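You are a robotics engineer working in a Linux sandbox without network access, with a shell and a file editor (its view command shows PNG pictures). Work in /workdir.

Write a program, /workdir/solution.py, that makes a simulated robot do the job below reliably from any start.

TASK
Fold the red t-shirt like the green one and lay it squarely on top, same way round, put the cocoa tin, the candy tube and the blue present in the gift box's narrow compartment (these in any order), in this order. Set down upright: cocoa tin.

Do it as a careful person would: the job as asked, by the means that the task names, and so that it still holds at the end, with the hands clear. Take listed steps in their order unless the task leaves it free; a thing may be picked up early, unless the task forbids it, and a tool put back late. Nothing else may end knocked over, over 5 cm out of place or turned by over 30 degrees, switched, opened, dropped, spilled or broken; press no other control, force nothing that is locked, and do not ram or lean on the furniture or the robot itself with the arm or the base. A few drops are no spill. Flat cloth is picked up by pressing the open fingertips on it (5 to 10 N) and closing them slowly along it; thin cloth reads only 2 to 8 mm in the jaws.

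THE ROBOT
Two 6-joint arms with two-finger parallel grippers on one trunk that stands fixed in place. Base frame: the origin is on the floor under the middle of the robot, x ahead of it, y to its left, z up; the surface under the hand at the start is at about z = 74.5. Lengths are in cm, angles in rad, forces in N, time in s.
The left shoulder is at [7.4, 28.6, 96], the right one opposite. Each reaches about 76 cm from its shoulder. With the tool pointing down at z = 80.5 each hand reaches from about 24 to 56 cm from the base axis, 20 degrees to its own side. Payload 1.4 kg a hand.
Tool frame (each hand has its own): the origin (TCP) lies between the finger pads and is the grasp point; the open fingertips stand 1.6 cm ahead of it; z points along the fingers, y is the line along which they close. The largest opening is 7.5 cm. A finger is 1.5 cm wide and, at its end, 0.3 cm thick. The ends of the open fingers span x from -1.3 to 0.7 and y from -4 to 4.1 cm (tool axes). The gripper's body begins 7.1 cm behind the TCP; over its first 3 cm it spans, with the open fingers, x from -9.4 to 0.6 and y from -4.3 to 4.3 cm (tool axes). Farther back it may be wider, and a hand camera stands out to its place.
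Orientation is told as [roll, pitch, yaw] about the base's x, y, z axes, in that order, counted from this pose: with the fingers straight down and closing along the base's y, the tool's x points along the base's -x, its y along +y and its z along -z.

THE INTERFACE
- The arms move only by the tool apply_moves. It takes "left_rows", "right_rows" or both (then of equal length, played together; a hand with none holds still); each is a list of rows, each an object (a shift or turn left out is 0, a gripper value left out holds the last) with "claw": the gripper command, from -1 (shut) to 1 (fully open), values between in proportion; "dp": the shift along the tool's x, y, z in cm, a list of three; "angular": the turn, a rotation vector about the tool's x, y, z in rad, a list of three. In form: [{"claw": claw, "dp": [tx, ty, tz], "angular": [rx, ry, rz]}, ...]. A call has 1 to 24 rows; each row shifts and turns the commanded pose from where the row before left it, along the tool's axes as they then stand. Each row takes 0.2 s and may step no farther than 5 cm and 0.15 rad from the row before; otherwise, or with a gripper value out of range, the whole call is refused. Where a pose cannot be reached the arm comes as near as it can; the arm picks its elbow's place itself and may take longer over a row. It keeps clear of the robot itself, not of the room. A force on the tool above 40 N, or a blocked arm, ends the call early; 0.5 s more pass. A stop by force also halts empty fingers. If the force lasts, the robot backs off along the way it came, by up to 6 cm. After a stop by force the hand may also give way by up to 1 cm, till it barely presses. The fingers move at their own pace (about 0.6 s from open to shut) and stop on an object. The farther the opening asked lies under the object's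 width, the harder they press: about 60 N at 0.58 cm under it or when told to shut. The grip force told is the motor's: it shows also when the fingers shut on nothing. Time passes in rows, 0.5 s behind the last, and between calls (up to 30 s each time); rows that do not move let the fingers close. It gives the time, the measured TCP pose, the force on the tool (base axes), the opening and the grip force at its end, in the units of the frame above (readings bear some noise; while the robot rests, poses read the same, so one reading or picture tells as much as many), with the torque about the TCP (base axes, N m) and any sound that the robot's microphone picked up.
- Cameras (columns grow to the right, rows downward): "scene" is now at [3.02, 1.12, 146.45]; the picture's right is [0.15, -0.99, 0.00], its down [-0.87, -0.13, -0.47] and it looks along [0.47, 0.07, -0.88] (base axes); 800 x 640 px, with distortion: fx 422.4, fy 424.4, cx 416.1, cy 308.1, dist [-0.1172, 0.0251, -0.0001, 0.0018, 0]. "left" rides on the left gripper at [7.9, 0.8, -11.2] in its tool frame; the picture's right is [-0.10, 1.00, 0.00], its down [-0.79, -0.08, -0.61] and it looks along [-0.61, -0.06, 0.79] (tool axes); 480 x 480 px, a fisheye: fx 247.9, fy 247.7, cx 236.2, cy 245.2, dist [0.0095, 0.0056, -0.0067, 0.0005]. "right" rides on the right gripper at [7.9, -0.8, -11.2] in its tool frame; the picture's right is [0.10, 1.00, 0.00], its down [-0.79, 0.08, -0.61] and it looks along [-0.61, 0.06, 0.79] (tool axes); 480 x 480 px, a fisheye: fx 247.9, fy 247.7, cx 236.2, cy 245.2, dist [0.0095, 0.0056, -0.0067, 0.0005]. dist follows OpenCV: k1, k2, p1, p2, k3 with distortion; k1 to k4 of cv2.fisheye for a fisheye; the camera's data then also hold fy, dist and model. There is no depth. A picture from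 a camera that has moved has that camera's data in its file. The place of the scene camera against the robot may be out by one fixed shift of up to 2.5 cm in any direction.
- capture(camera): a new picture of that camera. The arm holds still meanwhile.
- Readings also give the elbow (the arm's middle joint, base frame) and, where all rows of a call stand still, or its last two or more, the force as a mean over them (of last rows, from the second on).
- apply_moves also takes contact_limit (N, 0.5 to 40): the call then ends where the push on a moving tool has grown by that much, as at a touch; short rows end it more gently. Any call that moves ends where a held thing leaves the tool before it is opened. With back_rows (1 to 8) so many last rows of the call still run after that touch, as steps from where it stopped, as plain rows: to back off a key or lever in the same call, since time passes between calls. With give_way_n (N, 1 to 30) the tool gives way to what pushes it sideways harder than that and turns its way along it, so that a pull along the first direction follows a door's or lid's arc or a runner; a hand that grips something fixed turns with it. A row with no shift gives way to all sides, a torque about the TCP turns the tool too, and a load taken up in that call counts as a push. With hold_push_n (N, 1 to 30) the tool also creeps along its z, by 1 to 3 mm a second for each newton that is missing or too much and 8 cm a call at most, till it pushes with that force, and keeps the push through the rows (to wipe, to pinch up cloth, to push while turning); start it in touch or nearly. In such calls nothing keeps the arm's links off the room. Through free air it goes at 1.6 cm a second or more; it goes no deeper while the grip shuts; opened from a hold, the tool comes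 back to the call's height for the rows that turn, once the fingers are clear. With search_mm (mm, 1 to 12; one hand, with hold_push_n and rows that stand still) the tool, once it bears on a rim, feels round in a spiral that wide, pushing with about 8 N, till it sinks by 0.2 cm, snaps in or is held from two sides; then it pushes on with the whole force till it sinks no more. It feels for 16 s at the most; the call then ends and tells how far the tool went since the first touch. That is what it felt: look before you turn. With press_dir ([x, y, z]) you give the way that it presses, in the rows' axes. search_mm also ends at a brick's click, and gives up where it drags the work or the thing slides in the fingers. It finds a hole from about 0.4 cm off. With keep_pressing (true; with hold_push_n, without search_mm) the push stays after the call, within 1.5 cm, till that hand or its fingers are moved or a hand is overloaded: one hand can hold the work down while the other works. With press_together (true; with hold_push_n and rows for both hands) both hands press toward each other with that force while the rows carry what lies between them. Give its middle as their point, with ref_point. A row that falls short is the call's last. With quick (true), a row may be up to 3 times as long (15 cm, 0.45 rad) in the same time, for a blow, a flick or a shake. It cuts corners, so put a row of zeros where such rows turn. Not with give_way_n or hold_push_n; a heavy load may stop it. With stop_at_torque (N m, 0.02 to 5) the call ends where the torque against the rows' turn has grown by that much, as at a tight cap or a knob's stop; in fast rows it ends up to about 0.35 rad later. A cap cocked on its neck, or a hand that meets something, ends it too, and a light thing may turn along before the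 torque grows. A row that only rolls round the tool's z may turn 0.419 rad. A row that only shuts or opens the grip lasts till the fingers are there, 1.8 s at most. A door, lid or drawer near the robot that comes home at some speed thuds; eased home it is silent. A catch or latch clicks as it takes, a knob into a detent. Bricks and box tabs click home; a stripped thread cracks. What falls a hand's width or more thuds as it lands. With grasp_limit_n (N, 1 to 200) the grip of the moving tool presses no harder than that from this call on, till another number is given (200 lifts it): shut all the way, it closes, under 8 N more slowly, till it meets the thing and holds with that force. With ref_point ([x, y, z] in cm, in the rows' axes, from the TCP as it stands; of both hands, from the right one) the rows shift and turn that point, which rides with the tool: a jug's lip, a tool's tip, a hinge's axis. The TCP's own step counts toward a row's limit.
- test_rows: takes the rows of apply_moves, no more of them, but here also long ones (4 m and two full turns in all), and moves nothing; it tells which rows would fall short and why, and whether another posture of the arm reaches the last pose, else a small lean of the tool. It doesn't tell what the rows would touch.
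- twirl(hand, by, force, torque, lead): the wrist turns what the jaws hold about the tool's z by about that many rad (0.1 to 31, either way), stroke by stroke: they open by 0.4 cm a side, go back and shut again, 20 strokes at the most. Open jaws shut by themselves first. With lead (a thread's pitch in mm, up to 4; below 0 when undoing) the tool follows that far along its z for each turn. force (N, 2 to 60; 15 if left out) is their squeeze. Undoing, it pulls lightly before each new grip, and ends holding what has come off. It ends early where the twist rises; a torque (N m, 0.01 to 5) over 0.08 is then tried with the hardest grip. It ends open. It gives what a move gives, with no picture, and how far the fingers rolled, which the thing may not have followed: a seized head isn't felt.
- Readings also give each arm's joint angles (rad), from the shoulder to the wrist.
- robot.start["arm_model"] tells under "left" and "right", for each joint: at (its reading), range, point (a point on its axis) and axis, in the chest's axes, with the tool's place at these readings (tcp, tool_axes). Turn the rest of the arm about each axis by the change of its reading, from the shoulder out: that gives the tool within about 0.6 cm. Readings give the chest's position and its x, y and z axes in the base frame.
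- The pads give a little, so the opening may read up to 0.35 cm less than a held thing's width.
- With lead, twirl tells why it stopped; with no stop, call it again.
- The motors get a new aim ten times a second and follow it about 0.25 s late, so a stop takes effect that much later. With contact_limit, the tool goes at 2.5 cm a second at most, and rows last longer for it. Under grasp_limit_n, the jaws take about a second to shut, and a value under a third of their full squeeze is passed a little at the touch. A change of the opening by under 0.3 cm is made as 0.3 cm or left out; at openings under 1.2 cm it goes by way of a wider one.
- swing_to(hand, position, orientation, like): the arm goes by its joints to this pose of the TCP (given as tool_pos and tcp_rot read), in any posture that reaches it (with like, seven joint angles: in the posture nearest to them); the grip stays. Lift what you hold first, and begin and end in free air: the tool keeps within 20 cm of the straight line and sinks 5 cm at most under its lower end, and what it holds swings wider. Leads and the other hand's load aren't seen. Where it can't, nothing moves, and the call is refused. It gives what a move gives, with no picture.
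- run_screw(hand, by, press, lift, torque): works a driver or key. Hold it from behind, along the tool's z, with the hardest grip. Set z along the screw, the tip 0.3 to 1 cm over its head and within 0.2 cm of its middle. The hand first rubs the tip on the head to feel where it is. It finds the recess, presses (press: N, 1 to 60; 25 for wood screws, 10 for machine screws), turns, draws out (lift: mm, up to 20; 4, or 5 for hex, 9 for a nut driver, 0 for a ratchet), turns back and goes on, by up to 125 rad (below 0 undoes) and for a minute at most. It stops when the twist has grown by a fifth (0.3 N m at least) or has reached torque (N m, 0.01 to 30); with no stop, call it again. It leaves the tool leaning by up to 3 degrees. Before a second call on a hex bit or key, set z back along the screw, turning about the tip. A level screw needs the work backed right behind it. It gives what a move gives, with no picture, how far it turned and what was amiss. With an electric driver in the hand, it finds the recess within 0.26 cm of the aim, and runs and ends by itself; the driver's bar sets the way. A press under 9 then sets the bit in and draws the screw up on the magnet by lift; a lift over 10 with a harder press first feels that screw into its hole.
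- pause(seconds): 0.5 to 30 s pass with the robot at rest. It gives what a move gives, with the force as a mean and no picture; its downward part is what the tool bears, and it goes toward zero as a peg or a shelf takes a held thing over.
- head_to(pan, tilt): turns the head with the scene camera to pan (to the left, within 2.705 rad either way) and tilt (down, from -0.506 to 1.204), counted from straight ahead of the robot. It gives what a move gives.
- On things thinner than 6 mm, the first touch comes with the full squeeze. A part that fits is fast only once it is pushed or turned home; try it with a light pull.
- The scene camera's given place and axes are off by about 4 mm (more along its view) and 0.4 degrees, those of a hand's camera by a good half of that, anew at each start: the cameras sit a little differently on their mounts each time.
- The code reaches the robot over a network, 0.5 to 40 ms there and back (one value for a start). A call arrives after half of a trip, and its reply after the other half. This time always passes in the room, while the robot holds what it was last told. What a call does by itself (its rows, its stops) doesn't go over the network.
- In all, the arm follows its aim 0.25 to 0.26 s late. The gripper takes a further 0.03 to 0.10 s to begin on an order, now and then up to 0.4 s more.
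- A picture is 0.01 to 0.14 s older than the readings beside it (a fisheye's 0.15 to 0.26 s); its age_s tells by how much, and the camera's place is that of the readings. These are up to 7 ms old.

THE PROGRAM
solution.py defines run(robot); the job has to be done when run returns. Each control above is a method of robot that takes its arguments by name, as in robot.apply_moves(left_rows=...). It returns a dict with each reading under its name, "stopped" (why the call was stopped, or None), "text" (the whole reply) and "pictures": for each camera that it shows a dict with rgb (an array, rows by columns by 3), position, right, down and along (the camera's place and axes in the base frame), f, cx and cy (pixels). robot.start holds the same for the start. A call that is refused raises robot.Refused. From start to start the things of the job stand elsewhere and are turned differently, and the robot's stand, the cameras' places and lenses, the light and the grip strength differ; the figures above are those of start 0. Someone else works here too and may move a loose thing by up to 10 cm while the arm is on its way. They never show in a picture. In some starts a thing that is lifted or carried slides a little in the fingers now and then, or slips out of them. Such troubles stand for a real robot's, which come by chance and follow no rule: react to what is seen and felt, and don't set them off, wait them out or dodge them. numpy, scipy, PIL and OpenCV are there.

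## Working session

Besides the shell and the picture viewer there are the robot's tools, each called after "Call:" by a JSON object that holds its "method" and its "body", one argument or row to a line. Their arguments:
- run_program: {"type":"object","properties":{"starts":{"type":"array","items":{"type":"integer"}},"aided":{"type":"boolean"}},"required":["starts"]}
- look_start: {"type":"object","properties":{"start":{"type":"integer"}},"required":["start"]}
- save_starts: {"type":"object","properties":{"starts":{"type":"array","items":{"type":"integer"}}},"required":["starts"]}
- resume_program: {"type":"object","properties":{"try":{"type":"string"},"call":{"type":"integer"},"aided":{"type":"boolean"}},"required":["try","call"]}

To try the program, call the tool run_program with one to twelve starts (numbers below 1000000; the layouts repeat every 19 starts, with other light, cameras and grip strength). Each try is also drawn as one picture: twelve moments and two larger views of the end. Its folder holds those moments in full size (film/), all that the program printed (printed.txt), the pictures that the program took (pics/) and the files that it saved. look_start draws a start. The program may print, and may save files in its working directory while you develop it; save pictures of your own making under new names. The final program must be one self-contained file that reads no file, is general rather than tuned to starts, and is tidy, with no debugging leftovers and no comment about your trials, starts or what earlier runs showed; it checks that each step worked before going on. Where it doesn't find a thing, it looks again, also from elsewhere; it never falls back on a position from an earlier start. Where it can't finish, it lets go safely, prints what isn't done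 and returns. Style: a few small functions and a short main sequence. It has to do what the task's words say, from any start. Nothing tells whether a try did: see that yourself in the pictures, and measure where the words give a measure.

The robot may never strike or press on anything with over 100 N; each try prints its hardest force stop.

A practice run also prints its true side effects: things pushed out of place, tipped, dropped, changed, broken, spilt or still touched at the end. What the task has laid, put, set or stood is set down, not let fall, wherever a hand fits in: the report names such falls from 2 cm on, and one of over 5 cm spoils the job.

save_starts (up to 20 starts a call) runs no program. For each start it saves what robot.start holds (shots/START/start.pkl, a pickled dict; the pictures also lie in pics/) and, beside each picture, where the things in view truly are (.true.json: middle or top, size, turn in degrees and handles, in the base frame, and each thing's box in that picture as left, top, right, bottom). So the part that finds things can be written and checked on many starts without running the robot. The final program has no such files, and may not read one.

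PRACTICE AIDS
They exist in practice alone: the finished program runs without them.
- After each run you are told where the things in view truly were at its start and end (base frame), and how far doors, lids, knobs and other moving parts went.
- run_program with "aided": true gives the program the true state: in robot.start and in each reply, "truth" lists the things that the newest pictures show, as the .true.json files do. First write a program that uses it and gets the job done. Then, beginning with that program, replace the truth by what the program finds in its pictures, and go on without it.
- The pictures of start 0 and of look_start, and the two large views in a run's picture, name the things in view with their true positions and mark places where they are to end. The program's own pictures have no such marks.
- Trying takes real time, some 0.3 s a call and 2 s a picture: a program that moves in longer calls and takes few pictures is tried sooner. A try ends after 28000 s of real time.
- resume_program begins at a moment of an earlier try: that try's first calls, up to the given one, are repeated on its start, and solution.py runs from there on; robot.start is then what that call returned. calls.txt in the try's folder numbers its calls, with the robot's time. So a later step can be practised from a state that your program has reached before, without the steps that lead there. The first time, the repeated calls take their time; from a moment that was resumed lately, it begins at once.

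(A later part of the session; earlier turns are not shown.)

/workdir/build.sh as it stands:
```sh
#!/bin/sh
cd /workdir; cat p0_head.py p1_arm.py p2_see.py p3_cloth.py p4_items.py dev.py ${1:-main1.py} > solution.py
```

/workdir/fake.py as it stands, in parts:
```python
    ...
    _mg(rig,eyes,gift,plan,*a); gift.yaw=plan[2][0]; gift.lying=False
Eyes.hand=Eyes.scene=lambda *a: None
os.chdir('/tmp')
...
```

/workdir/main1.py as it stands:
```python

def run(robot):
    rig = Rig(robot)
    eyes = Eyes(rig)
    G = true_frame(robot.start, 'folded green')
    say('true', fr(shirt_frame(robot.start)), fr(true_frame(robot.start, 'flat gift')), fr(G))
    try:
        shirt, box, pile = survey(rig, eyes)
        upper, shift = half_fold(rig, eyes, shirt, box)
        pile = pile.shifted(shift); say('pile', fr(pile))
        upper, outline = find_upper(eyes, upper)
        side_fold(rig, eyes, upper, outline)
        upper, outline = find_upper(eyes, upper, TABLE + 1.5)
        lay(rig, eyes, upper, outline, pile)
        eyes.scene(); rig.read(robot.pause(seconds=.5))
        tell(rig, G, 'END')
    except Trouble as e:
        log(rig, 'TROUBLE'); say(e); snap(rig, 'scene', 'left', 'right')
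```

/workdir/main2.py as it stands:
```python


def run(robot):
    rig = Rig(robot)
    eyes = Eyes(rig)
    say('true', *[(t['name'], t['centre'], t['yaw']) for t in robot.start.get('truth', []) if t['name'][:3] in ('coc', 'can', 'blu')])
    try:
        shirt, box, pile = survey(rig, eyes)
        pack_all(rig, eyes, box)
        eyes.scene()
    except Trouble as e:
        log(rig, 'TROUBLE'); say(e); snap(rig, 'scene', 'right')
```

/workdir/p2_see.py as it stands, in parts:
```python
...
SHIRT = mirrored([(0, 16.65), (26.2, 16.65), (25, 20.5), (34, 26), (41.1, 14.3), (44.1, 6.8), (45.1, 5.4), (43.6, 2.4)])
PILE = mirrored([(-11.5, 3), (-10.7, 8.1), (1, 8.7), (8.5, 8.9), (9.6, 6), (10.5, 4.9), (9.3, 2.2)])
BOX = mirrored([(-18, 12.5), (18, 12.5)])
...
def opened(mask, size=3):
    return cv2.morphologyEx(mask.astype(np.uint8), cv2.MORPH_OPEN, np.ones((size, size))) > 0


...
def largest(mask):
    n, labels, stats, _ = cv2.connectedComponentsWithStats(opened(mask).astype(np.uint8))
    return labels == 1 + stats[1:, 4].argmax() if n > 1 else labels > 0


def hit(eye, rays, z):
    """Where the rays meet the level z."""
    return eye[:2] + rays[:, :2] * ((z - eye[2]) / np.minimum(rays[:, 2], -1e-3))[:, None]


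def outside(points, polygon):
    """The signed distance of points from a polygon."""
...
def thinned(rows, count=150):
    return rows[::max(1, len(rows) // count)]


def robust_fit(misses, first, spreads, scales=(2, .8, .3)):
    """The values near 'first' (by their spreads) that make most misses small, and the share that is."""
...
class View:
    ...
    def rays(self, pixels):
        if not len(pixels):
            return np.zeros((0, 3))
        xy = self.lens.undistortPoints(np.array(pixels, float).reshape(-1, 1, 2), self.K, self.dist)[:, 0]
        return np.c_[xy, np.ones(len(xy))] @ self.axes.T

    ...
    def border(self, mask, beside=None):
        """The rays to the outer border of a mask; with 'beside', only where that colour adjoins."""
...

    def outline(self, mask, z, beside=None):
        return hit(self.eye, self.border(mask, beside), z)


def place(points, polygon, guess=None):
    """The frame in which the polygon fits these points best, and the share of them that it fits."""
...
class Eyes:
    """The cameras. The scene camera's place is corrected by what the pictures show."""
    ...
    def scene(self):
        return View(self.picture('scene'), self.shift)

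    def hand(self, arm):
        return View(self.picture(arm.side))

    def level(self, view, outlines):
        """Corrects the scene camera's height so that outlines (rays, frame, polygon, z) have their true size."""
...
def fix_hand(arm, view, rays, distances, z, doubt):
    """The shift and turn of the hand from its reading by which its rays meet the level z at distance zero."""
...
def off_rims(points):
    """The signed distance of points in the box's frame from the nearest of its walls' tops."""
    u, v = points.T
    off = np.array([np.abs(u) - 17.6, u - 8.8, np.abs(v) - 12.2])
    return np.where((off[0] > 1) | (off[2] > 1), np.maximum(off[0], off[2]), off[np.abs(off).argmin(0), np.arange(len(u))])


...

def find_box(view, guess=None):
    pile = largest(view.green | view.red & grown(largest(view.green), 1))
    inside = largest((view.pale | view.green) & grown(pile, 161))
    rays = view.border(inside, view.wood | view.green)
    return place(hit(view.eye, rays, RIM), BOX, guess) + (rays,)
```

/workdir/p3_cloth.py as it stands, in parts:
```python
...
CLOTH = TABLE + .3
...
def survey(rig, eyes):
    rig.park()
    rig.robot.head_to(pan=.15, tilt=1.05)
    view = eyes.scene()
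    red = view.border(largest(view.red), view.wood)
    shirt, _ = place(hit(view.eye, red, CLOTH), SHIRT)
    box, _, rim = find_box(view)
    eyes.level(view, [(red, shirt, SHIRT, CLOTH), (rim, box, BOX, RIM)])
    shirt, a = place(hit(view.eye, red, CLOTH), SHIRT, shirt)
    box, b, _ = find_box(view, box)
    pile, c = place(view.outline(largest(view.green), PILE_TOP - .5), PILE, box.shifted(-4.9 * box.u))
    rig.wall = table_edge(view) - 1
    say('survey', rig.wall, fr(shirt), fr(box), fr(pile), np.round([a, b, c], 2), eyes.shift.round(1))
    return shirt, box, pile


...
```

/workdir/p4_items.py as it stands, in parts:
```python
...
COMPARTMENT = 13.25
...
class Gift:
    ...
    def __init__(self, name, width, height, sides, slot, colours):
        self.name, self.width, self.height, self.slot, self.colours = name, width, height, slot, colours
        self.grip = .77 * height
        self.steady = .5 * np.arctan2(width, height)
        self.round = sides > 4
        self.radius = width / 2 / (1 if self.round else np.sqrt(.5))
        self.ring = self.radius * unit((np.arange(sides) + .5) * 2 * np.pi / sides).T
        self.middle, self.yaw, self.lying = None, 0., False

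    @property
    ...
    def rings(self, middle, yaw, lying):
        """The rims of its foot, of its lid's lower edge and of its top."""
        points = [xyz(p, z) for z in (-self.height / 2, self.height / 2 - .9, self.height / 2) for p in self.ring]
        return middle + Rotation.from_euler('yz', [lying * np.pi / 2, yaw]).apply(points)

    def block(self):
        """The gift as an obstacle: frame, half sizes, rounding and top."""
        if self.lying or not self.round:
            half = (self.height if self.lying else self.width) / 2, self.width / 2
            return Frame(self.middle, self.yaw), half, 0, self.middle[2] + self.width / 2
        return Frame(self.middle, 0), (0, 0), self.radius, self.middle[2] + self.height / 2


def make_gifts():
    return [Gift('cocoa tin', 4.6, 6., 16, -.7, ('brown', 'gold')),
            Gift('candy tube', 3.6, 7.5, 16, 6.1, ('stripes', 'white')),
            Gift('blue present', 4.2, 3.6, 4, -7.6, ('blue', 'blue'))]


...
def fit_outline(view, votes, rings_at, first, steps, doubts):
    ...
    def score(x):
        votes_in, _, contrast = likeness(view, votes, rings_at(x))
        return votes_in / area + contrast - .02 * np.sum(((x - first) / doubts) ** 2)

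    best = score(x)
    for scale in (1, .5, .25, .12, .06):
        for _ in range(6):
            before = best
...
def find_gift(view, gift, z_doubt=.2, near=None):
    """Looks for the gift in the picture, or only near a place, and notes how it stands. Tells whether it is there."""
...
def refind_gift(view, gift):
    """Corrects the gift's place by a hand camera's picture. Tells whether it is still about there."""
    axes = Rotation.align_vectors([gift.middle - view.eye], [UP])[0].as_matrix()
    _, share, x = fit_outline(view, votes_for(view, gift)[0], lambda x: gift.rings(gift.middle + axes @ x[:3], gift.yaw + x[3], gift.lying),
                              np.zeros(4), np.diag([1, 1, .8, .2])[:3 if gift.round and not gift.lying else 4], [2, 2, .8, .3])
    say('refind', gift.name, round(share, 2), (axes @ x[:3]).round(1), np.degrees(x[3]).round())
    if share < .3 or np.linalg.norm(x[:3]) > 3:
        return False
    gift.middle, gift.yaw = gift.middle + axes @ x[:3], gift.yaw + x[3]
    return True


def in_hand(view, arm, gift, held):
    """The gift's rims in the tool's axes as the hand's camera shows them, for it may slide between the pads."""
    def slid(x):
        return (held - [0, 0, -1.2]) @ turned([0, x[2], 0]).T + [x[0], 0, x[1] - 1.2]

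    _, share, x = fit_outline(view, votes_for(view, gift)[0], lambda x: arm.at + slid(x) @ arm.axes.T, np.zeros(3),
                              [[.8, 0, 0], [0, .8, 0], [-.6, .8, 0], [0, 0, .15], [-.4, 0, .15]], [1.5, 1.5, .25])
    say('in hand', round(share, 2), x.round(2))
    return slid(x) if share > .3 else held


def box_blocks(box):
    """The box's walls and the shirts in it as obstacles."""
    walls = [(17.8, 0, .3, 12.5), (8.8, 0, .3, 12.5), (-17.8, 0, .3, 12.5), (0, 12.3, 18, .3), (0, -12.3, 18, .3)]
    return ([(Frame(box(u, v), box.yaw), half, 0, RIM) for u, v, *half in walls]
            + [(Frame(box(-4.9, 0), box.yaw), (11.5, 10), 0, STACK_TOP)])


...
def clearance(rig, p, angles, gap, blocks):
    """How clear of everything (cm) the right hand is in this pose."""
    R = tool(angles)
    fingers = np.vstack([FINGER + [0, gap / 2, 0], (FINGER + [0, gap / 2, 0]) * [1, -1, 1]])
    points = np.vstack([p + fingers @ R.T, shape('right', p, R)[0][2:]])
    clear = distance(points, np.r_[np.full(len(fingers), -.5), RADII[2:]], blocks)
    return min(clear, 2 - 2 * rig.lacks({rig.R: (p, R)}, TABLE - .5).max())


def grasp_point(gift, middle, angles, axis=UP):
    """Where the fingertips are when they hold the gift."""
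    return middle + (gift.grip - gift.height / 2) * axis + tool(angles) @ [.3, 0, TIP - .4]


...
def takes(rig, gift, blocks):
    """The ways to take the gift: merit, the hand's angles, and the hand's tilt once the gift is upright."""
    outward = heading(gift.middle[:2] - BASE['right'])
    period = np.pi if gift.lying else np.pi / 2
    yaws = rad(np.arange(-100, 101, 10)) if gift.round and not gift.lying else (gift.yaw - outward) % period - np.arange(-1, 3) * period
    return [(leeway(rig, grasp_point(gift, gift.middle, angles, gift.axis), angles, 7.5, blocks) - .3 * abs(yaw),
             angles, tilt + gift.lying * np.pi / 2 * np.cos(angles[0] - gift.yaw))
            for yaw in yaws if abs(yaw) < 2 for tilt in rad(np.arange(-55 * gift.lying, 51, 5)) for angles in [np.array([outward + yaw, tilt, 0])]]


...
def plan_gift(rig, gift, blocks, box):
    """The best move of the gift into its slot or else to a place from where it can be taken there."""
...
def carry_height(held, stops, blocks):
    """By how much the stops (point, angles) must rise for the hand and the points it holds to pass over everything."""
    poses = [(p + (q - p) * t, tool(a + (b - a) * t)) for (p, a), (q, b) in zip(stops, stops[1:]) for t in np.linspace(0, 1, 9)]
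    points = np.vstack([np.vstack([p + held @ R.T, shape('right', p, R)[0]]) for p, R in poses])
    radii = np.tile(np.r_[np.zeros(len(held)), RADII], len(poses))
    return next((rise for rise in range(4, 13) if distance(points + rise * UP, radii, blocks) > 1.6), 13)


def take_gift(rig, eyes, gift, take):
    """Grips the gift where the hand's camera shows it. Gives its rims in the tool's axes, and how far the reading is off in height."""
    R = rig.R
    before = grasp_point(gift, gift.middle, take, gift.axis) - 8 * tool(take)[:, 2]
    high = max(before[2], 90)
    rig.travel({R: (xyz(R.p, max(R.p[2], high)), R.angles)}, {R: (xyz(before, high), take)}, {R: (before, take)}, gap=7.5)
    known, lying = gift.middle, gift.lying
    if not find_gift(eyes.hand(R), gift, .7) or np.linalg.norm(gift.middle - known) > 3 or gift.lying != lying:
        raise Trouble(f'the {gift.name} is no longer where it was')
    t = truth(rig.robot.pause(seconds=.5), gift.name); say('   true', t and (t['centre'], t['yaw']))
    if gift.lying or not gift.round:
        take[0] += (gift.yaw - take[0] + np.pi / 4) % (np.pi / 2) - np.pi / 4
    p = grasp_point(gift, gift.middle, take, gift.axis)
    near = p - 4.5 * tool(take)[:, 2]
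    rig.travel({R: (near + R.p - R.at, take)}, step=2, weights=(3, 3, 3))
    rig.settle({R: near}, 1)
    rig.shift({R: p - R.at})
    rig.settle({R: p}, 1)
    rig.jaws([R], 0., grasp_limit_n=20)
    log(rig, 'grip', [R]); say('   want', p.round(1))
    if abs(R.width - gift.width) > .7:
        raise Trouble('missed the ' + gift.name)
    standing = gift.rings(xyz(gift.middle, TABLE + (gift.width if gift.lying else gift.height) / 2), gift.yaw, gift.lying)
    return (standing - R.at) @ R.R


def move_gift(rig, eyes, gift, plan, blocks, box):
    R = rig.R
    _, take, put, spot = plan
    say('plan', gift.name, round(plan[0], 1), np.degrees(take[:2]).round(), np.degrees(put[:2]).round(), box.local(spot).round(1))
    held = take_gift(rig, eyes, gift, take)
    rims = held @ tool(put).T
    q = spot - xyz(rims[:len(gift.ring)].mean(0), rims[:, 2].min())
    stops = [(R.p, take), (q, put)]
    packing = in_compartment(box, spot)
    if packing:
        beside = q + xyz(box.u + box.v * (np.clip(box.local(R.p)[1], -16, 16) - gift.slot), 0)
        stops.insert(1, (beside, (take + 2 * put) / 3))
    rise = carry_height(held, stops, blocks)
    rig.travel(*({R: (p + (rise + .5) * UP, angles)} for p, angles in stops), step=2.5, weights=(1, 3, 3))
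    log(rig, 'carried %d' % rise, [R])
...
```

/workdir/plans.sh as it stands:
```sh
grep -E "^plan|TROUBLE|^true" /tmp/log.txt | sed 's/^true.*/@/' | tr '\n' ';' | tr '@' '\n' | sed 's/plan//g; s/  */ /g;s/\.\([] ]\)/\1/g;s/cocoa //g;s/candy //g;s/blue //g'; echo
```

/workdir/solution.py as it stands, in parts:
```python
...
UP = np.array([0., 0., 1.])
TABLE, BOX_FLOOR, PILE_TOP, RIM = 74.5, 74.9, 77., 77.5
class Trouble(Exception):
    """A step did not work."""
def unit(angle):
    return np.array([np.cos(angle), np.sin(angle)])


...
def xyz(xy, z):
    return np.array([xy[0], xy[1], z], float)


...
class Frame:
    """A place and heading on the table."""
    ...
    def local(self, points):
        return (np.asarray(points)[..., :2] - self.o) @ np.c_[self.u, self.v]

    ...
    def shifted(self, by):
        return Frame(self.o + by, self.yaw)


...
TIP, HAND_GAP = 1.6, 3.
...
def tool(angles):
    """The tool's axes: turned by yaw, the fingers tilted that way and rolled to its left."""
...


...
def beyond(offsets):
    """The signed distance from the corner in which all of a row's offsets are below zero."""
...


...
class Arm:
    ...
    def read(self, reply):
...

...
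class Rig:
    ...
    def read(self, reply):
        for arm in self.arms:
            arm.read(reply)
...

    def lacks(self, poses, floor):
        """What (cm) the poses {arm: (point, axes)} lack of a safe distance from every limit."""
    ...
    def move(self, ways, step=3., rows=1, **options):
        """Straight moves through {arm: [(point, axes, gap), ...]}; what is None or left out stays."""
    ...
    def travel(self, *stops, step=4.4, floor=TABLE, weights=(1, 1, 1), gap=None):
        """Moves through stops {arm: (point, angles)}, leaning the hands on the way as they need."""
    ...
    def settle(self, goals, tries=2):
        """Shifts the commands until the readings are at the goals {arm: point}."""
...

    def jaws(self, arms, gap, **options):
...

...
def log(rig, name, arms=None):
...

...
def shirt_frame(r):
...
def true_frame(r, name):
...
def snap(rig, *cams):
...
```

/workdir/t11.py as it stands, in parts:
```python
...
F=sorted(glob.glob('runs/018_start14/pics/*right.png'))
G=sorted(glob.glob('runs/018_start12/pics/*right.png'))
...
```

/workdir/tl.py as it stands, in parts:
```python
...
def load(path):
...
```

View /workdir/v/m.png

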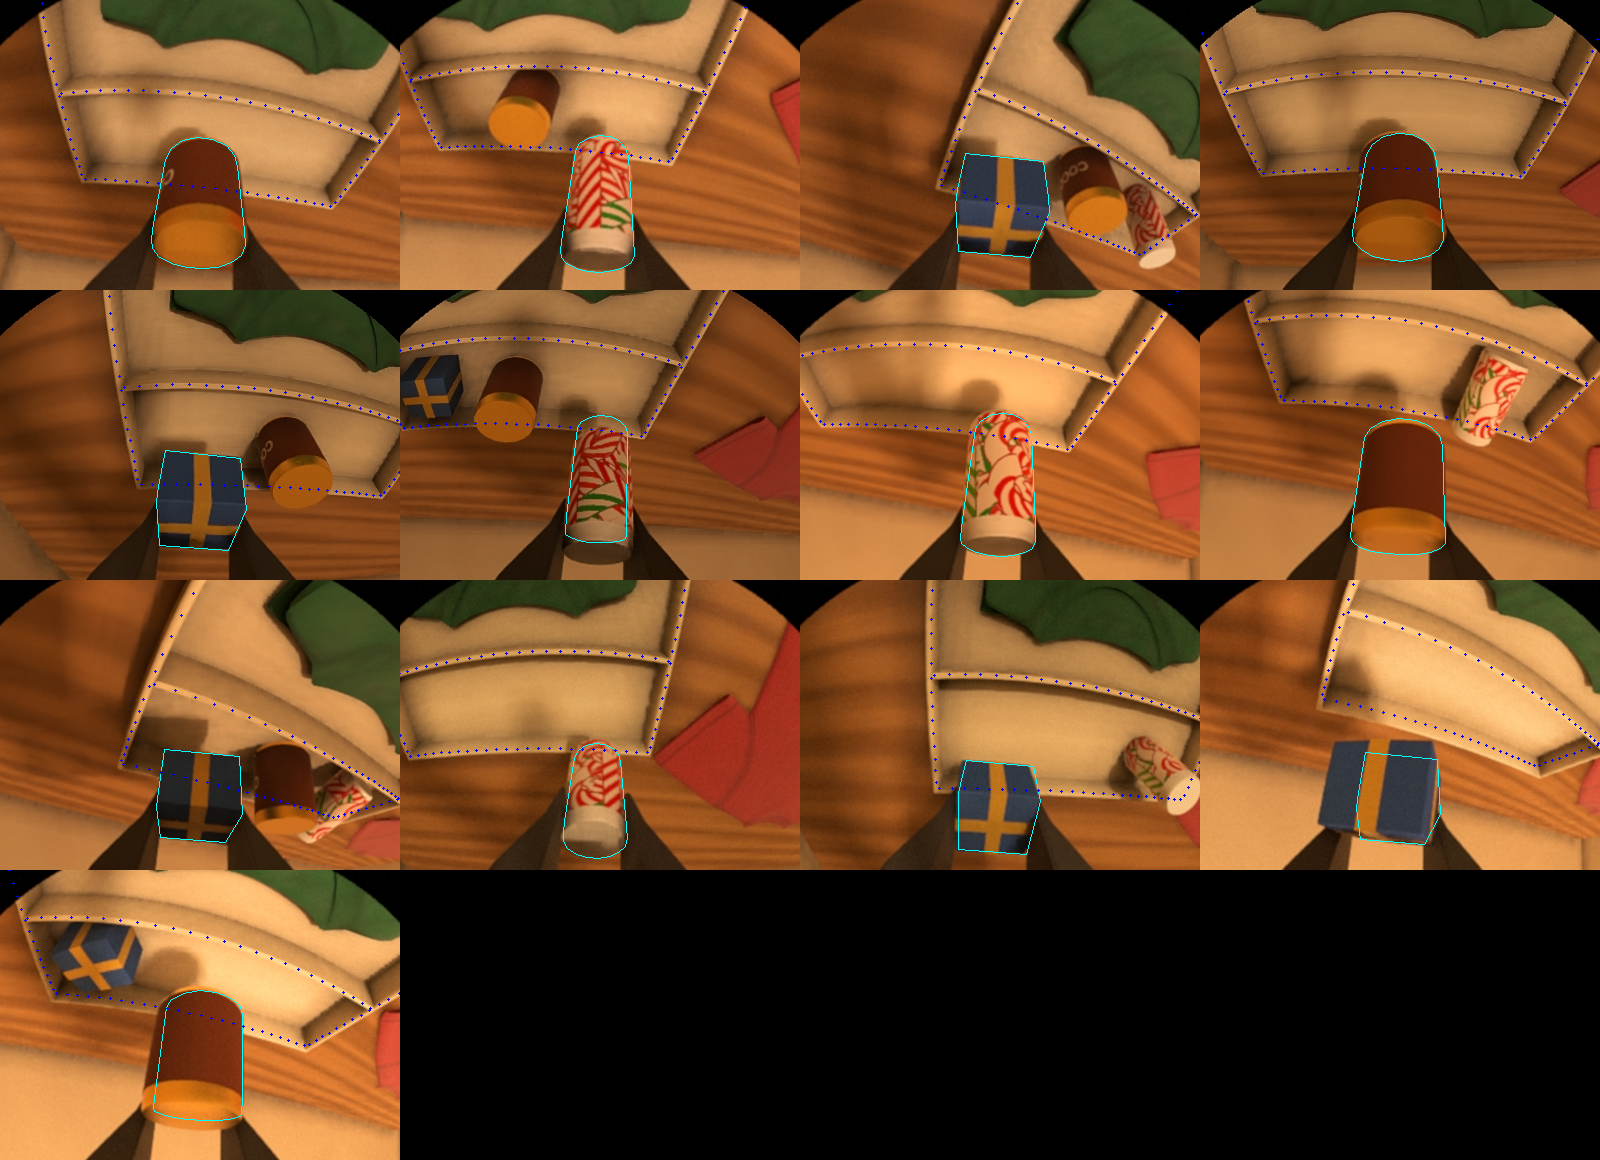

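```bash
cd /workdir; python3 - <<'E'
s=open('p4_items.py').read()
s=s.replace('''        return votes_in / area + contrast - .02 * np.sum(((x - first) / doubts) ** 2)

    best = score(x)
    for scale in (1, .5, .25, .12, .06):
''','''        return votes_in / area + contrast * (scale < .4) - .02 * np.sum(((x - first) / doubts) ** 2)

    for scale in (1, .5, .3, .15, .07):
        best = score(x)
''')
s=s.replace("[x[0], 0, x[1] - 1.2]","[x[0], x[3], x[1] - 1.2]").replace('''np.zeros(3),
                              [[.8, 0, 0], [0, .8, 0], [-.6, .8, 0], [0, 0, .15], [-.4, 0, .15]], [1.5, 1.5, .25])''','''np.zeros(4),
                              np.vstack([np.diag([.8, .8, .15, .3]), [-.6, .8, 0, 0], [-.4, 0, .15, 0]]), [1.2, 1.2, .2, .25])''')
s=s.replace("        self.grip = .77 * height\n","        self.grip, self.opening = .77 * height, min(width + 2.6, 7.5)\n")
s=s.replace("gift.axis), angles, 7.5, blocks)","gift.axis), angles, gift.opening, blocks)")
s=s.replace("    return min(clear, 2 - 2 * rig.lacks(","    platform = beyond(np.c_[points[:len(fingers), 0] - 17, points[:len(fingers), 2] - 87]).min()\n    return min(clear, 2 * platform, 2 - 2 * rig.lacks(")
s=s.replace("tool(angles) @ [.3, 0, TIP - .4]","tool(angles) @ [.5, 0, 1.1]")
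s=s.replace('''angles, gift.opening, blocks) - .3 * abs(yaw),
''','''angles, gift.opening, blocks) - .3 * abs(yaw)
             - sum(np.linalg.norm(angles - tried) < .3 for tried in gift.failed),
''').replace("        self.middle, self.yaw, self.lying = None, 0., False\n","        self.middle, self.yaw, self.lying, self.failed = None, 0., False, []\n")
a=s.index("def take_gift")
s=s[:a]+'''def take_gift(rig, eyes, gift, take):
    """Grips the gift where the hand's camera shows it. Gives its rims in the tool's axes."""
    R = rig.R

    def before(back):
        return grasp_point(gift, gift.middle, take, gift.axis) - back * tool(take)[:, 2]

    high = max(before(8)[2], 90)
    rig.travel({R: (xyz(R.p, max(R.p[2], high)), R.angles)}, {R: (xyz(before(8), high), take)}, {R: (before(8), take)}, gap=gift.opening)
    for back in (4, 0):
        if not refind_gift(eyes.hand(R), gift):
            raise Trouble(f'the {gift.name} is no longer where it was')
        if gift.lying or not gift.round:
            take[0] += (gift.yaw - take[0] + np.pi / 4) % (np.pi / 2) - np.pi / 4
        rig.travel({R: (before(back) + R.p - R.at, take)}, step=1.5, floor=TABLE - 2, weights=(3, 3, 3))
        rig.settle({R: before(back)}, 1)
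    rig.jaws([R], 0., grasp_limit_n=20)
    log(rig, 'grip', [R]); say('   want', before(0).round(1))
    if abs(R.width - gift.width) > .7:
        raise Trouble('missed the ' + gift.name)
    return (gift.rings(gift.middle, gift.yaw, gift.lying) - R.at) @ R.axes


def resting(gift, held, axes, spot):
    """Where the fingertips are when the gift that they hold in these axes rests on the spot."""
    rims = held @ axes.T
    return spot - xyz(rims[:2 * len(gift.ring)].mean(0), rims[:, 2].min())


def set_down(rig, eyes, gift, held, spot, box):
    """Lowers the gift on the spot, by what the hand's camera shows of it and of the box."""
    R = rig.R
    hover = R.p, R.angles
    for _ in range(3):
        view = eyes.hand(R)
        held = in_hand(view, R, gift, held)
        fix = in_compartment(box, spot) and fix_hand(R, view, view.rims(), lambda points: off_rims(box.local(points)), RIM, 1.)
        shift, turn = fix or (np.zeros(3), np.eye(3))
        lean = np.arcsin(np.clip((turn @ R.axes @ (held[-1] - held[len(gift.ring) - 1]))[:2] @ unit(R.angles[0]) / gift.height, -1, 1))
        if abs(lean) > .7 * gift.steady:
            rig.travel({R: (R.p, R.angles + [0, lean - np.clip(lean, -.5 * gift.steady, .5 * gift.steady), 0])}, weights=(3, 3, 3))
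        for height in (3.6, 1.2):
            goal = resting(gift, held, turn @ R.axes, spot) - shift + height * UP
            rig.shift({R: goal - R.at}, step=1.)
            rig.settle({R: goal})
        log(rig, 'low %d' % np.degrees(lean), [R]); say('   want', goal.round(1))
        if R.at[2] < goal[2] + .8:
            rig.shift({R: xyz([0, 0], goal[2] - 2 - R.at[2])}, step=.6)
            log(rig, 'set', [R])
            return
        rig.travel({R: hover}, step=2)
    raise Trouble(f'the {gift.name} does not go down')


def move_gift(rig, eyes, gift, plan, blocks, box):
    R = rig.R
    _, take, put, spot = plan
    say('plan', gift.name, round(plan[0], 1), np.degrees(take[:2]).round(), np.degrees(put[:2]).round(), box.local(spot).round(1))
    held = take_gift(rig, eyes, gift, take)
    stops = [(R.p, take), (resting(gift, held, tool(put), spot), put)]
    if in_compartment(box, spot):
        beside = xyz(box.u + box.v * (np.clip(box.local(R.p)[1], -16, 16) - gift.slot), 0)
        stops.insert(1, (stops[1][0] + beside, (take + 2 * put) / 3))
    rise = carry_height(held, stops, blocks) + 1
    way = [{R: (p + rise * UP, angles)} for p, angles in stops]
    try:
        rig.travel(*way, step=2.5, weights=(1, 3, 3))
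        set_down(rig, eyes, gift, held, spot, box)
    except Trouble as trouble:
        log(rig, 'TROUBLE', [R]); say(trouble)
        if R.width > gift.width - 1 and 'left the tool' not in str(trouble):
            rig.travel({R: (xyz(R.p, way[-1][R][0][2]), R.angles)}, way[0], {R: stops[0]}, step=2)
        raise
    finally:
        rig.move({R: [(None, None, gift.width + 1.8)]}, rows=3)
        rig.shift({R: -5 * R.R[:, 2] + 2 * UP}, step=2)
    gift.middle = spot + gift.height / 2 * UP


def in_compartment(box, point):
    return np.all(np.abs(box.local(point) - [COMPARTMENT, 0]) < [4.2, 12])


def pack_all(rig, eyes, box):
    gifts = make_gifts()
    for _ in range(12):
        rig.park()
        view = eyes.scene()
        seen = [gift for gift in gifts if find_gift(view, gift)]
        loose = [gift for gift in seen if not in_compartment(box, gift.middle) or gift.lying and gift is gifts[0]]
        if not loose:
            break
        blocks = {gift: box_blocks(box) + [other.block() for other in seen if other is not gift] for gift in loose}
        plans = {gift: plan_gift(rig, gift, blocks[gift], box) for gift in loose}
        gift = max(loose, key=lambda gift: plans[gift][0])
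        try:
            move_gift(rig, eyes, gift, plans[gift], blocks[gift], box)
        except Trouble as trouble:
            log(rig, 'TROUBLE', [rig.R]); say(trouble); snap(rig, 'right')
            gift.failed.append(plans[gift][1])
            rig.jaws([rig.R], gift.opening)
'''
open('p4_items.py','w').write(s)
s=open('p2_see.py').read()
s=s.replace('''    def outline(self, mask''','''    def rims(self):
        """The rays to thin, pale lines such as the tops of the box's walls."""
        return self.rays(np.argwhere(self.lines & self.free)[:, ::-1])

    def outline(self, mask''')
a=s.index("def find_box")
s=s[:a]+'''def find_box(view, guess):
    """The box's frame by the tops of its walls, or None."""
    points = hit(view.eye, view.rims(), RIM)
    points = thinned(points[outside(guess.local(points), BOX) < 11], 300)
    if len(points) < 50:
        return None
    fits = [robust_fit(lambda x: off_rims(Frame(x[:2], x[2]).local(points)), [*guess(u, v), guess.yaw], [8, 8, .4], (1.5, .4))
            for u, v in ((0, 0), (6, 0), (-6, 0), (0, 6), (0, -6))]
    x, share = max(fits, key=lambda fit: fit[1])
    say('box', x.round(2), round(share, 2))
    return Frame(x[:2], x[2]) if share > .35 else None
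'''
open('p2_see.py','w').write(s)
s=open('p3_cloth.py').read()
a=s.index("    box, _, rim = find_box(view)"); b=s.index("    rig.wall =")
s=s[:a]+'''    pile, _ = place(view.outline(largest(view.green), PILE_TOP - .5), PILE)
    box = find_box(view, pile.shifted(4.9 * pile.u))
    rim = view.border(opened(view.pale), view.wood)
    rim = rim[np.abs(outside(box.local(hit(view.eye, rim, RIM)), BOX)) < 1.2]
    eyes.level(view, [(red, shirt, SHIRT, CLOTH), (rim, box, BOX, RIM)])
    shirt, a = place(hit(view.eye, red, CLOTH), SHIRT, shirt)
    box = find_box(view, box)
    pile, c = place(view.outline(largest(view.green), PILE_TOP - .5), PILE, box.shifted(-4.9 * box.u))
'''+s[b:]
s=s.replace("np.round([a, b, c], 2)","np.round([a, c], 2)")
open('p3_cloth.py','w').write(s)
E
./build.sh main2.py; python3 t11.py | cut -c1-50
cat > t12.py <<'E'
from tl import *
import glob,sys,pickle
exec(open('solution.py').read())
say=lambda *a: print(' ',*a,end='')
class Ro:
    def head_to(s,**k): pass
class Rg:
    robot=Ro()
    def park(s): pass
for d in sorted(glob.glob('runs/01[678]_*')):
    n=int(d.split('start')[1])%19; T={t['name']:t for t in json.load(open(f'shots/{n}/pics/000_scene.true.json'))['things']}
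    e=Eyes(None); e.picture=lambda c: load(sorted(glob.glob(d+'/pics/*scene.png'))[1])
    say=lambda *a: None
    s,b,p=survey(Rg(),e); r={'truth':list(T.values())}
    print(d,*['%s %.1f'%((F.o-G.o).round(1),np.degrees(F.yaw-G.yaw)) for F,G in ((s,shirt_frame(r)),(b,true_frame(r,'flat')),(p,true_frame(r,'folded')))],e.shift.round(1))
E
python3 t12.py
```

```text
0 022t25   in hand 0.8 [ 1.43 -0.76 -0.08  0.13]  
0 049c30   in hand 0.83 [ 1.16 -0.76 -0.09  0.04] 
0 074p20   in hand 0.68 [ 1.52 -0.62  0.    0.08] 
3 022t25   in hand 0.79 [ 1.54 -0.37 -0.04 -0.02] 
3 047p20   in hand 0.73 [ 1.02 -0.4   0.02  0.  ] 
3 073c35   in hand 0.68 [ 1.76  0.12 -0.11  0.  ] 
12 088c35   in hand 0.71 [ 1.7  -0.96 -0.12  0.  ]
12 113t35   in hand 0.7 [ 1.37 -0.96 -0.04  0.08] 
12 138p25   in hand 0.64 [ 0.35 -0.12  0.05  0.  ]
10 020c10   in hand 0.95 [-0.21  0.3   0.01  0.  ]
10 082p0   in hand 0.71 [ 0.05 -0.22  0.09 -0.15] 
14 033p45   in hand 0.74 [ 1.46 -1.48 -0.14 -0.69]
14 058t40   in hand 0.77 [ 1.76 -0.76  0.   -0.1 ]
runs/016_start0 [-0.5 -0.8] 0.4 [-0.2 -0.5] 0.3 [-0.2 -0.6] 0.6 [ 0.   0.  -1.2]
runs/016_start1 [-0.8  1.1] 0.4 [-0.7  1.1] 0.7 [-0.5  1. ] 1.0 [ 0.  0. -1.]
runs/016_start3 [0.1 0.5] -0.1 [0.1 0.5] 0.1 [0.2 0.4] 0.4 [ 0.   0.  -0.9]
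runs/016_start4 [-0.2  0.3] 0.2 [-0.3  0.4] 0.0 [-0.1  0.4] 1.1 [ 0.   0.  -1.9]
runs/017_start0 [-0.5 -0.8] 0.4 [-0.3 -0.4] 0.2 [-0.2 -0.6] 0.6 [ 0.   0.  -1.3]
runs/017_start1 [-0.8  1.1] 0.3 [-0.7  1.1] 0.5 [-0.5  1. ] 1.0 [ 0.  0. -1.]
runs/017_start12 [0.7 0.1] 0.0 [0.7 0.3] 0.1 [0.7 0.2] 0.1 [ 0.   0.  -0.8]
runs/017_start3 [0.1 0.5] -0.0 [0.1 0.5] 0.2 [0.2 0.4] 0.4 [ 0.   0.  -0.9]
runs/017_start4 [-0.2  0.3] 0.2 [-0.3  0.4] -0.2 [-0.1  0.3] 1.1 [ 0.   0.  -1.9]
runs/017_start7 [0.3 0.8] -0.5 [-0.4  0.7] -0.1 [-0.2  0.7] 0.2 [ 0.   0.  -1.7]
runs/018_start0 [-0.5 -0.8] 0.4 [-0.2 -0.5] 0.2 [-0.2 -0.6] 0.6 [ 0.   0.  -1.2]
runs/018_start10 [-0.3 -0.1] 0.1 [-0.3 -0.1] -0.6 [-0.1 -0.2] 1.1 [ 0.   0.  -0.9]
runs/018_start12 [0.7 0.1] 0.1 [0.7 0.3] -0.0 [0.8 0.2] 0.0 [ 0.   0.  -0.7]
runs/018_start14 [0.6 0.6] 0.3 [0.7 0.8] 0.0 [0.8 0.7] 1.3 [ 0.   0.  -0.7]
runs/018_start3 [0.1 0.5] -0.0 [0.1 0.5] 0.0 [0.2 0.4] 0.4 [ 0.   0.  -0.9]
```

```bash
cd /workdir; python3 - <<'E'
s=open('main1.py').read()
s+='''        rig.jaws(rig.arms, 5.)
    rig.park()
    pack_all(rig, eyes, find_box(eyes.scene(), box))
'''
open('main1.py','w').write(s)
s=open('fake.py').read()
s=s.replace("Eyes.hand=Eyes.scene=lambda *a: None","""class V:
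    def rims(s): pass
Eyes.hand=Eyes.scene=lambda *a: V()
def refind_gift(v,g): f.held=g.width; return True
in_hand=lambda v,a,g,h:h
fix_hand=lambda *a:None
find_box=lambda v,b:b
_pa=pack_all
def pack_all(*a): _pa(*a); f.held=.3""")
open('fake.py','w').write(s)
E
./build.sh; rm -f /tmp/log.txt; time timeout 570 python3 fake.py 10 14 16 | cut -c1-120|tr '\n' ' '; sh plans.sh
```

```text
10    t=135 14    t=145 16    t=144 
; tube 2.1 [ 3 10] [ 1 10] [13.3 6.1]; present 1.8 [-18 15] [ 1 15] [13.3 -7.6]; tin 0.5 [32 0] [1 0] [12.4 -0.7];
; present 0.2 [-34 25] [27 40] [13.3 -7.6]; tin -0.4 [-6 40] [ 7 40] [13.3 -0.7]; tube -0.8 [63 45] [ 7 45] [13.2 6.1];
; tin 1.9 [-27 30] [-14 30] [13.3 -0.7]; tube 1.8 [-17 35] [-14 35] [13.3 6.1]; present 1.7 [-73 25] [-14 25] [13.3 -7.6];
real	0m38.946s
user	0m39.047s
sys	0m0.070s
```

Call:
{"method": "run_program", "body": {
  "starts": [1,10,12,14,16,2],
  "aided": true
}}

```text
start 1: the program ran to its end; ended at 230 s after 159 calls; force stops 1, the hardest at 40 N; side effects: none; picture: runs/020_start1/film.png
truly, at the start (base frame, cm): red t-shirt middle [48.6, 35.6, 74.7], its own corners (two of the hem, then the upper outer ends) [[23.9, 21.3, 74.7], [27.2, 54.5, 74.7], [62.5, 59.6, 74.8], [57.6, 9.4, 74.8]], the middle of its top edge [68.8, 33.7, 74.7], 100% lying open; cocoa tin middle [33.6, -35.4, 77.5], turned -82.0 degrees; gift box's narrow compartment top [59.4, -17.8, 74.9], turned -92.0 degrees; candy tube middle [23.4, -30.9, 78.2], turned -173.0 degrees; blue present middle [43.1, -35.5, 76.3], turned 79.0 degrees; folded green t-shirt middle [41.3, -17.3, 75.9], turned -92.0 degrees; flat gift box middle [46.2, -17.4, 76.0], turned -92.0 degrees
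truly, at the end (base frame, cm): red t-shirt middle [42.4, 29.9, 75.4], its own corners (two of the hem, then the upper outer ends) [[53.3, 24.9, 75.4], [52.8, 41.5, 75.5], [41.7, 51.7, 74.8], [44.9, 34.3, 75.8]], the middle of its top edge [53.5, 27.8, 74.7], 41% lying open; cocoa tin middle [58.8, -18.7, 77.9], turned -70.0 degrees; gift box's narrow compartment top [59.4, -17.8, 74.9], turned -92.0 degrees; candy tube middle [59.7, -11.6, 78.6], turned -115.0 degrees; blue present middle [59.2, -25.4, 76.7], turned 89.0 degrees; folded green t-shirt middle [41.3, -17.3, 75.9], turned -92.0 degrees; flat gift box middle [46.2, -17.4, 76.0], turned -92.0 degrees

start 10: the program ran to its end; ended at 227 s after 152 calls; force stops 0; side effects: none; picture: runs/020_start10/film.png
truly, at the start (base frame, cm): red t-shirt middle [45.0, 30.3, 74.7], its own corners (two of the hem, then the upper outer ends) [[21.3, 14.4, 74.7], [22.5, 47.7, 74.7], [57.4, 55.1, 74.8], [55.6, 4.7, 74.8]], the middle of its top edge [65.3, 29.6, 74.7], 100% lying open; cocoa tin middle [21.1, -32.1, 77.5], turned 86.0 degrees; gift box's narrow compartment top [48.3, -9.9, 74.9], turned -89.0 degrees; candy tube middle [37.9, -28.5, 78.2], turned 172.0 degrees; blue present middle [46.2, -35.1, 76.3], turned -108.0 degrees; folded green t-shirt middle [30.1, -10.2, 75.9], turned -90.0 degrees; flat gift box middle [35.0, -10.1, 76.0], turned -89.0 degrees
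truly, at the end (base frame, cm): red t-shirt middle [30.3, -11.8, 78.2], its own corners (two of the hem, then the upper outer ends) [[40.0, -6.4, 77.8], [41.5, -17.8, 75.5], [32.6, -11.6, 77.1], [30.1, -9.9, 77.1]], the middle of its top edge [40.6, -13.0, 77.5], 29% lying open; cocoa tin middle [48.3, -10.4, 77.9], turned 60.0 degrees; gift box's narrow compartment top [48.3, -9.9, 74.9], turned -89.0 degrees; candy tube middle [47.8, -3.5, 78.6], turned 173.0 degrees; blue present middle [48.2, -17.4, 76.7], turned -92.0 degrees; folded green t-shirt middle [30.1, -10.2, 75.9], turned -90.0 degrees; flat gift box middle [35.0, -10.1, 76.0], turned -89.0 degrees

start 12: the program ran to its end; ended at 224 s after 149 calls; force stops 1, the hardest at 40 N; side effects: none; picture: runs/020_start12/film.png
truly, at the start (base frame, cm): red t-shirt middle [57.6, 34.0, 74.7], its own corners (two of the hem, then the upper outer ends) [[33.2, 19.3, 74.7], [35.8, 52.5, 74.7], [71.0, 58.3, 74.8], [67.1, 8.0, 74.8]], the middle of its top edge [77.8, 32.5, 74.7], 100% lying open; cocoa tin middle [33.1, -38.5, 77.5], turned 88.0 degrees; gift box's narrow compartment top [66.2, -15.6, 74.9], turned -79.0 degrees; candy tube middle [39.5, -41.2, 78.2], turned 111.0 degrees; blue present middle [53.7, -40.6, 76.3], turned 122.0 degrees; folded green t-shirt middle [48.4, -19.1, 75.9], turned -79.0 degrees; flat gift box middle [53.2, -18.1, 76.0], turned -79.0 degrees
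truly, at the end (base frame, cm): red t-shirt middle [46.8, 27.4, 75.4], its own corners (two of the hem, then the upper outer ends) [[57.2, 17.2, 75.5], [54.5, 37.5, 76.5], [48.2, 49.4, 74.7], [49.8, 28.9, 76.1]], the middle of its top edge [57.7, 24.5, 74.7], 43% lying open; cocoa tin middle [64.1, -15.9, 77.9], turned 126.0 degrees; gift box's narrow compartment top [66.1, -15.6, 74.9], turned -79.0 degrees; candy tube middle [65.4, -9.1, 78.6], turned 139.0 degrees; blue present middle [67.6, -22.7, 76.7], turned -147.0 degrees; folded green t-shirt middle [48.3, -19.1, 75.9], turned -80.0 degrees

start 14: the program ran to its end; ended at 261 s after 172 calls; force stops 0; side effects: none; picture: runs/020_start14/film.png
truly, at the start (base frame, cm): red t-shirt middle [54.1, 32.3, 74.7], its own corners (two of the hem, then the upper outer ends) [[30.1, 16.9, 74.7], [31.9, 50.1, 74.7], [66.9, 56.8, 74.8], [64.2, 6.4, 74.8]], the middle of its top edge [74.4, 31.2, 74.7], 100% lying open; cocoa tin middle [53.6, -35.0, 77.5], turned 94.0 degrees; gift box's narrow compartment top [68.0, -10.5, 74.9], turned -83.0 degrees; candy tube middle [29.4, -20.3, 78.2], turned 56.0 degrees; blue present middle [31.1, -31.9, 76.3], turned -124.0 degrees; folded green t-shirt middle [50.0, -12.7, 75.9], turned -84.0 degrees; flat gift box middle [54.9, -12.1, 76.0], turned -83.0 degrees
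truly, at the end (base frame, cm): red t-shirt middle [47.9, -11.7, 78.5], its own corners (two of the hem, then the upper outer ends) [[57.4, -4.7, 79.5], [54.6, -14.5, 77.6], [49.6, -10.0, 77.1], [48.6, -12.3, 78.2]], the middle of its top edge [58.5, -11.5, 77.3], 27% lying open; cocoa tin middle [68.0, -10.4, 77.9], turned 135.0 degrees; gift box's narrow compartment top [68.0, -10.5, 74.9], turned -83.0 degrees; candy tube middle [67.4, -2.9, 78.6], turned 2.0 degrees; blue present middle [69.4, -17.5, 76.7], turned -64.0 degrees

start 16: the program ran to its end; ended at 248 s after 157 calls; force stops 0; side effects: none; picture: runs/020_start16/film.png
truly, at the start (base frame, cm): red t-shirt middle [53.6, 21.2, 74.7], its own corners (two of the hem, then the upper outer ends) [[32.2, 2.3, 74.7], [28.9, 35.4, 74.7], [62.5, 47.4, 74.8], [67.5, -2.8, 74.8]], the middle of its top edge [73.8, 23.2, 74.7], 100% lying open; cocoa tin middle [33.8, -44.0, 77.5], turned 58.0 degrees; gift box's narrow compartment top [65.6, -24.5, 74.9], turned -104.0 degrees; candy tube middle [56.2, -45.7, 78.2], turned -141.0 degrees; blue present middle [43.4, -45.0, 76.3], turned -163.0 degrees; folded green t-shirt middle [47.9, -20.2, 75.9], turned -104.0 degrees; flat gift box middle [52.7, -21.4, 76.0], turned -104.0 degrees
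truly, at the end (base frame, cm): red t-shirt middle [48.1, -20.0, 78.3], its own corners (two of the hem, then the upper outer ends) [[59.9, -14.4, 75.8], [58.7, -27.4, 76.6], [51.6, -21.6, 77.1], [47.7, -14.8, 77.1]], the middle of its top edge [58.2, -22.0, 78.0], 31% lying open; cocoa tin middle [65.1, -24.9, 77.9], turned 81.0 degrees; gift box's narrow compartment top [65.6, -24.5, 74.9], turned -104.0 degrees; candy tube middle [67.4, -18.4, 78.6], turned -126.0 degrees; blue present middle [63.5, -31.6, 76.7], turned -104.0 degrees; folded green t-shirt middle [47.9, -20.2, 75.9], turned -104.0 degrees

start 2: the program crashed; ended at 139 s after 84 calls; force stops 0; side effects: eve tee is still touched; picture: runs/020_start2/film.png
truly, at the start (base frame, cm): red t-shirt middle [47.9, 26.8, 74.7], its own corners (two of the hem, then the upper outer ends) [[25.9, 8.7, 74.7], [23.7, 42.0, 74.7], [57.7, 52.8, 74.8], [61.0, 2.4, 74.8]], the middle of its top edge [68.1, 28.1, 74.7], 100% lying open; cocoa tin middle [24.4, -34.9, 77.5], turned 16.0 degrees; gift box's narrow compartment top [62.3, -16.7, 74.9], turned -92.0 degrees; candy tube middle [46.5, -33.8, 78.2], turned -74.0 degrees; blue present middle [40.3, -40.6, 76.3], turned -173.0 degrees; folded green t-shirt middle [44.1, -16.1, 75.9], turned -93.0 degrees; flat gift box middle [49.0, -16.2, 76.0], turned -92.0 degrees
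truly, at the end (base frame, cm): red t-shirt middle [42.1, -16.4, 78.5], its own corners (two of the hem, then the upper outer ends) [[53.6, -11.3, 78.9], [53.0, -21.8, 77.4], [44.0, -17.9, 77.1], [41.8, -14.6, 77.1]], the middle of its top edge [52.0, -16.7, 77.7], 29% lying open; cocoa tin middle [24.4, -34.9, 77.5], turned 16.0 degrees; gift box's narrow compartment top [62.3, -16.7, 74.9], turned -92.0 degrees; candy tube middle [46.5, -33.8, 78.2], turned -74.0 degrees; blue present middle [40.3, -40.6, 76.3], turned -173.0 degrees; flat gift box middle [49.0, -16.2, 76.0], turned -92.0 degrees; folded green t-shirt middle [44.1, -16.1, 75.9], turned -93.0 degrees
Traceback (most recent call last):
  File "solution.py", line 1055, in run
    rig.park()
    ~~~~~~~~^^
  File "solution.py", line 273, in park
    self.travel({arm: (xyz(arm.p, max(arm.p[2], 88)), arm.angles) for arm in arms}, {arm: PARK[arm.side] for arm in arms})
    ~~~~~~~~~~~^^^^^^^^^^^^^^^^^^^^^^^^^^^^^^^^^^^^^^^^^^^^^^^^^^^^^^^^^^^^^^^^^^^^^^^^^^^^^^^^^^^^^^^^^^^^^^^^^^^^^^^^^^^
  File "solution.py", line 250, in travel
    self.move(ways, step=step * 1.01)
    ~~~~~~~~~^^^^^^^^^^^^^^^^^^^^^^^^
  File "solution.py", line 234, in move
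    self.send({arm: poses[1:] for arm, poses in plan.items()}, **options)
    ~~~~~~~~~^^^^^^^^^^^^^^^^^^^^^^^^^^^^^^^^^^^^^^^^^^^^^^^^^^^^^^^^^^^^
  File "solution.py", line 218, in send
    raise Trouble(reply['stopped'] or short[0])
<run_path>.Trouble: left hand out of reach, approached as far as the arm can: row 1 (row 1: the arm is stretched; short by 0.8 cm and 0.0 rad)
```

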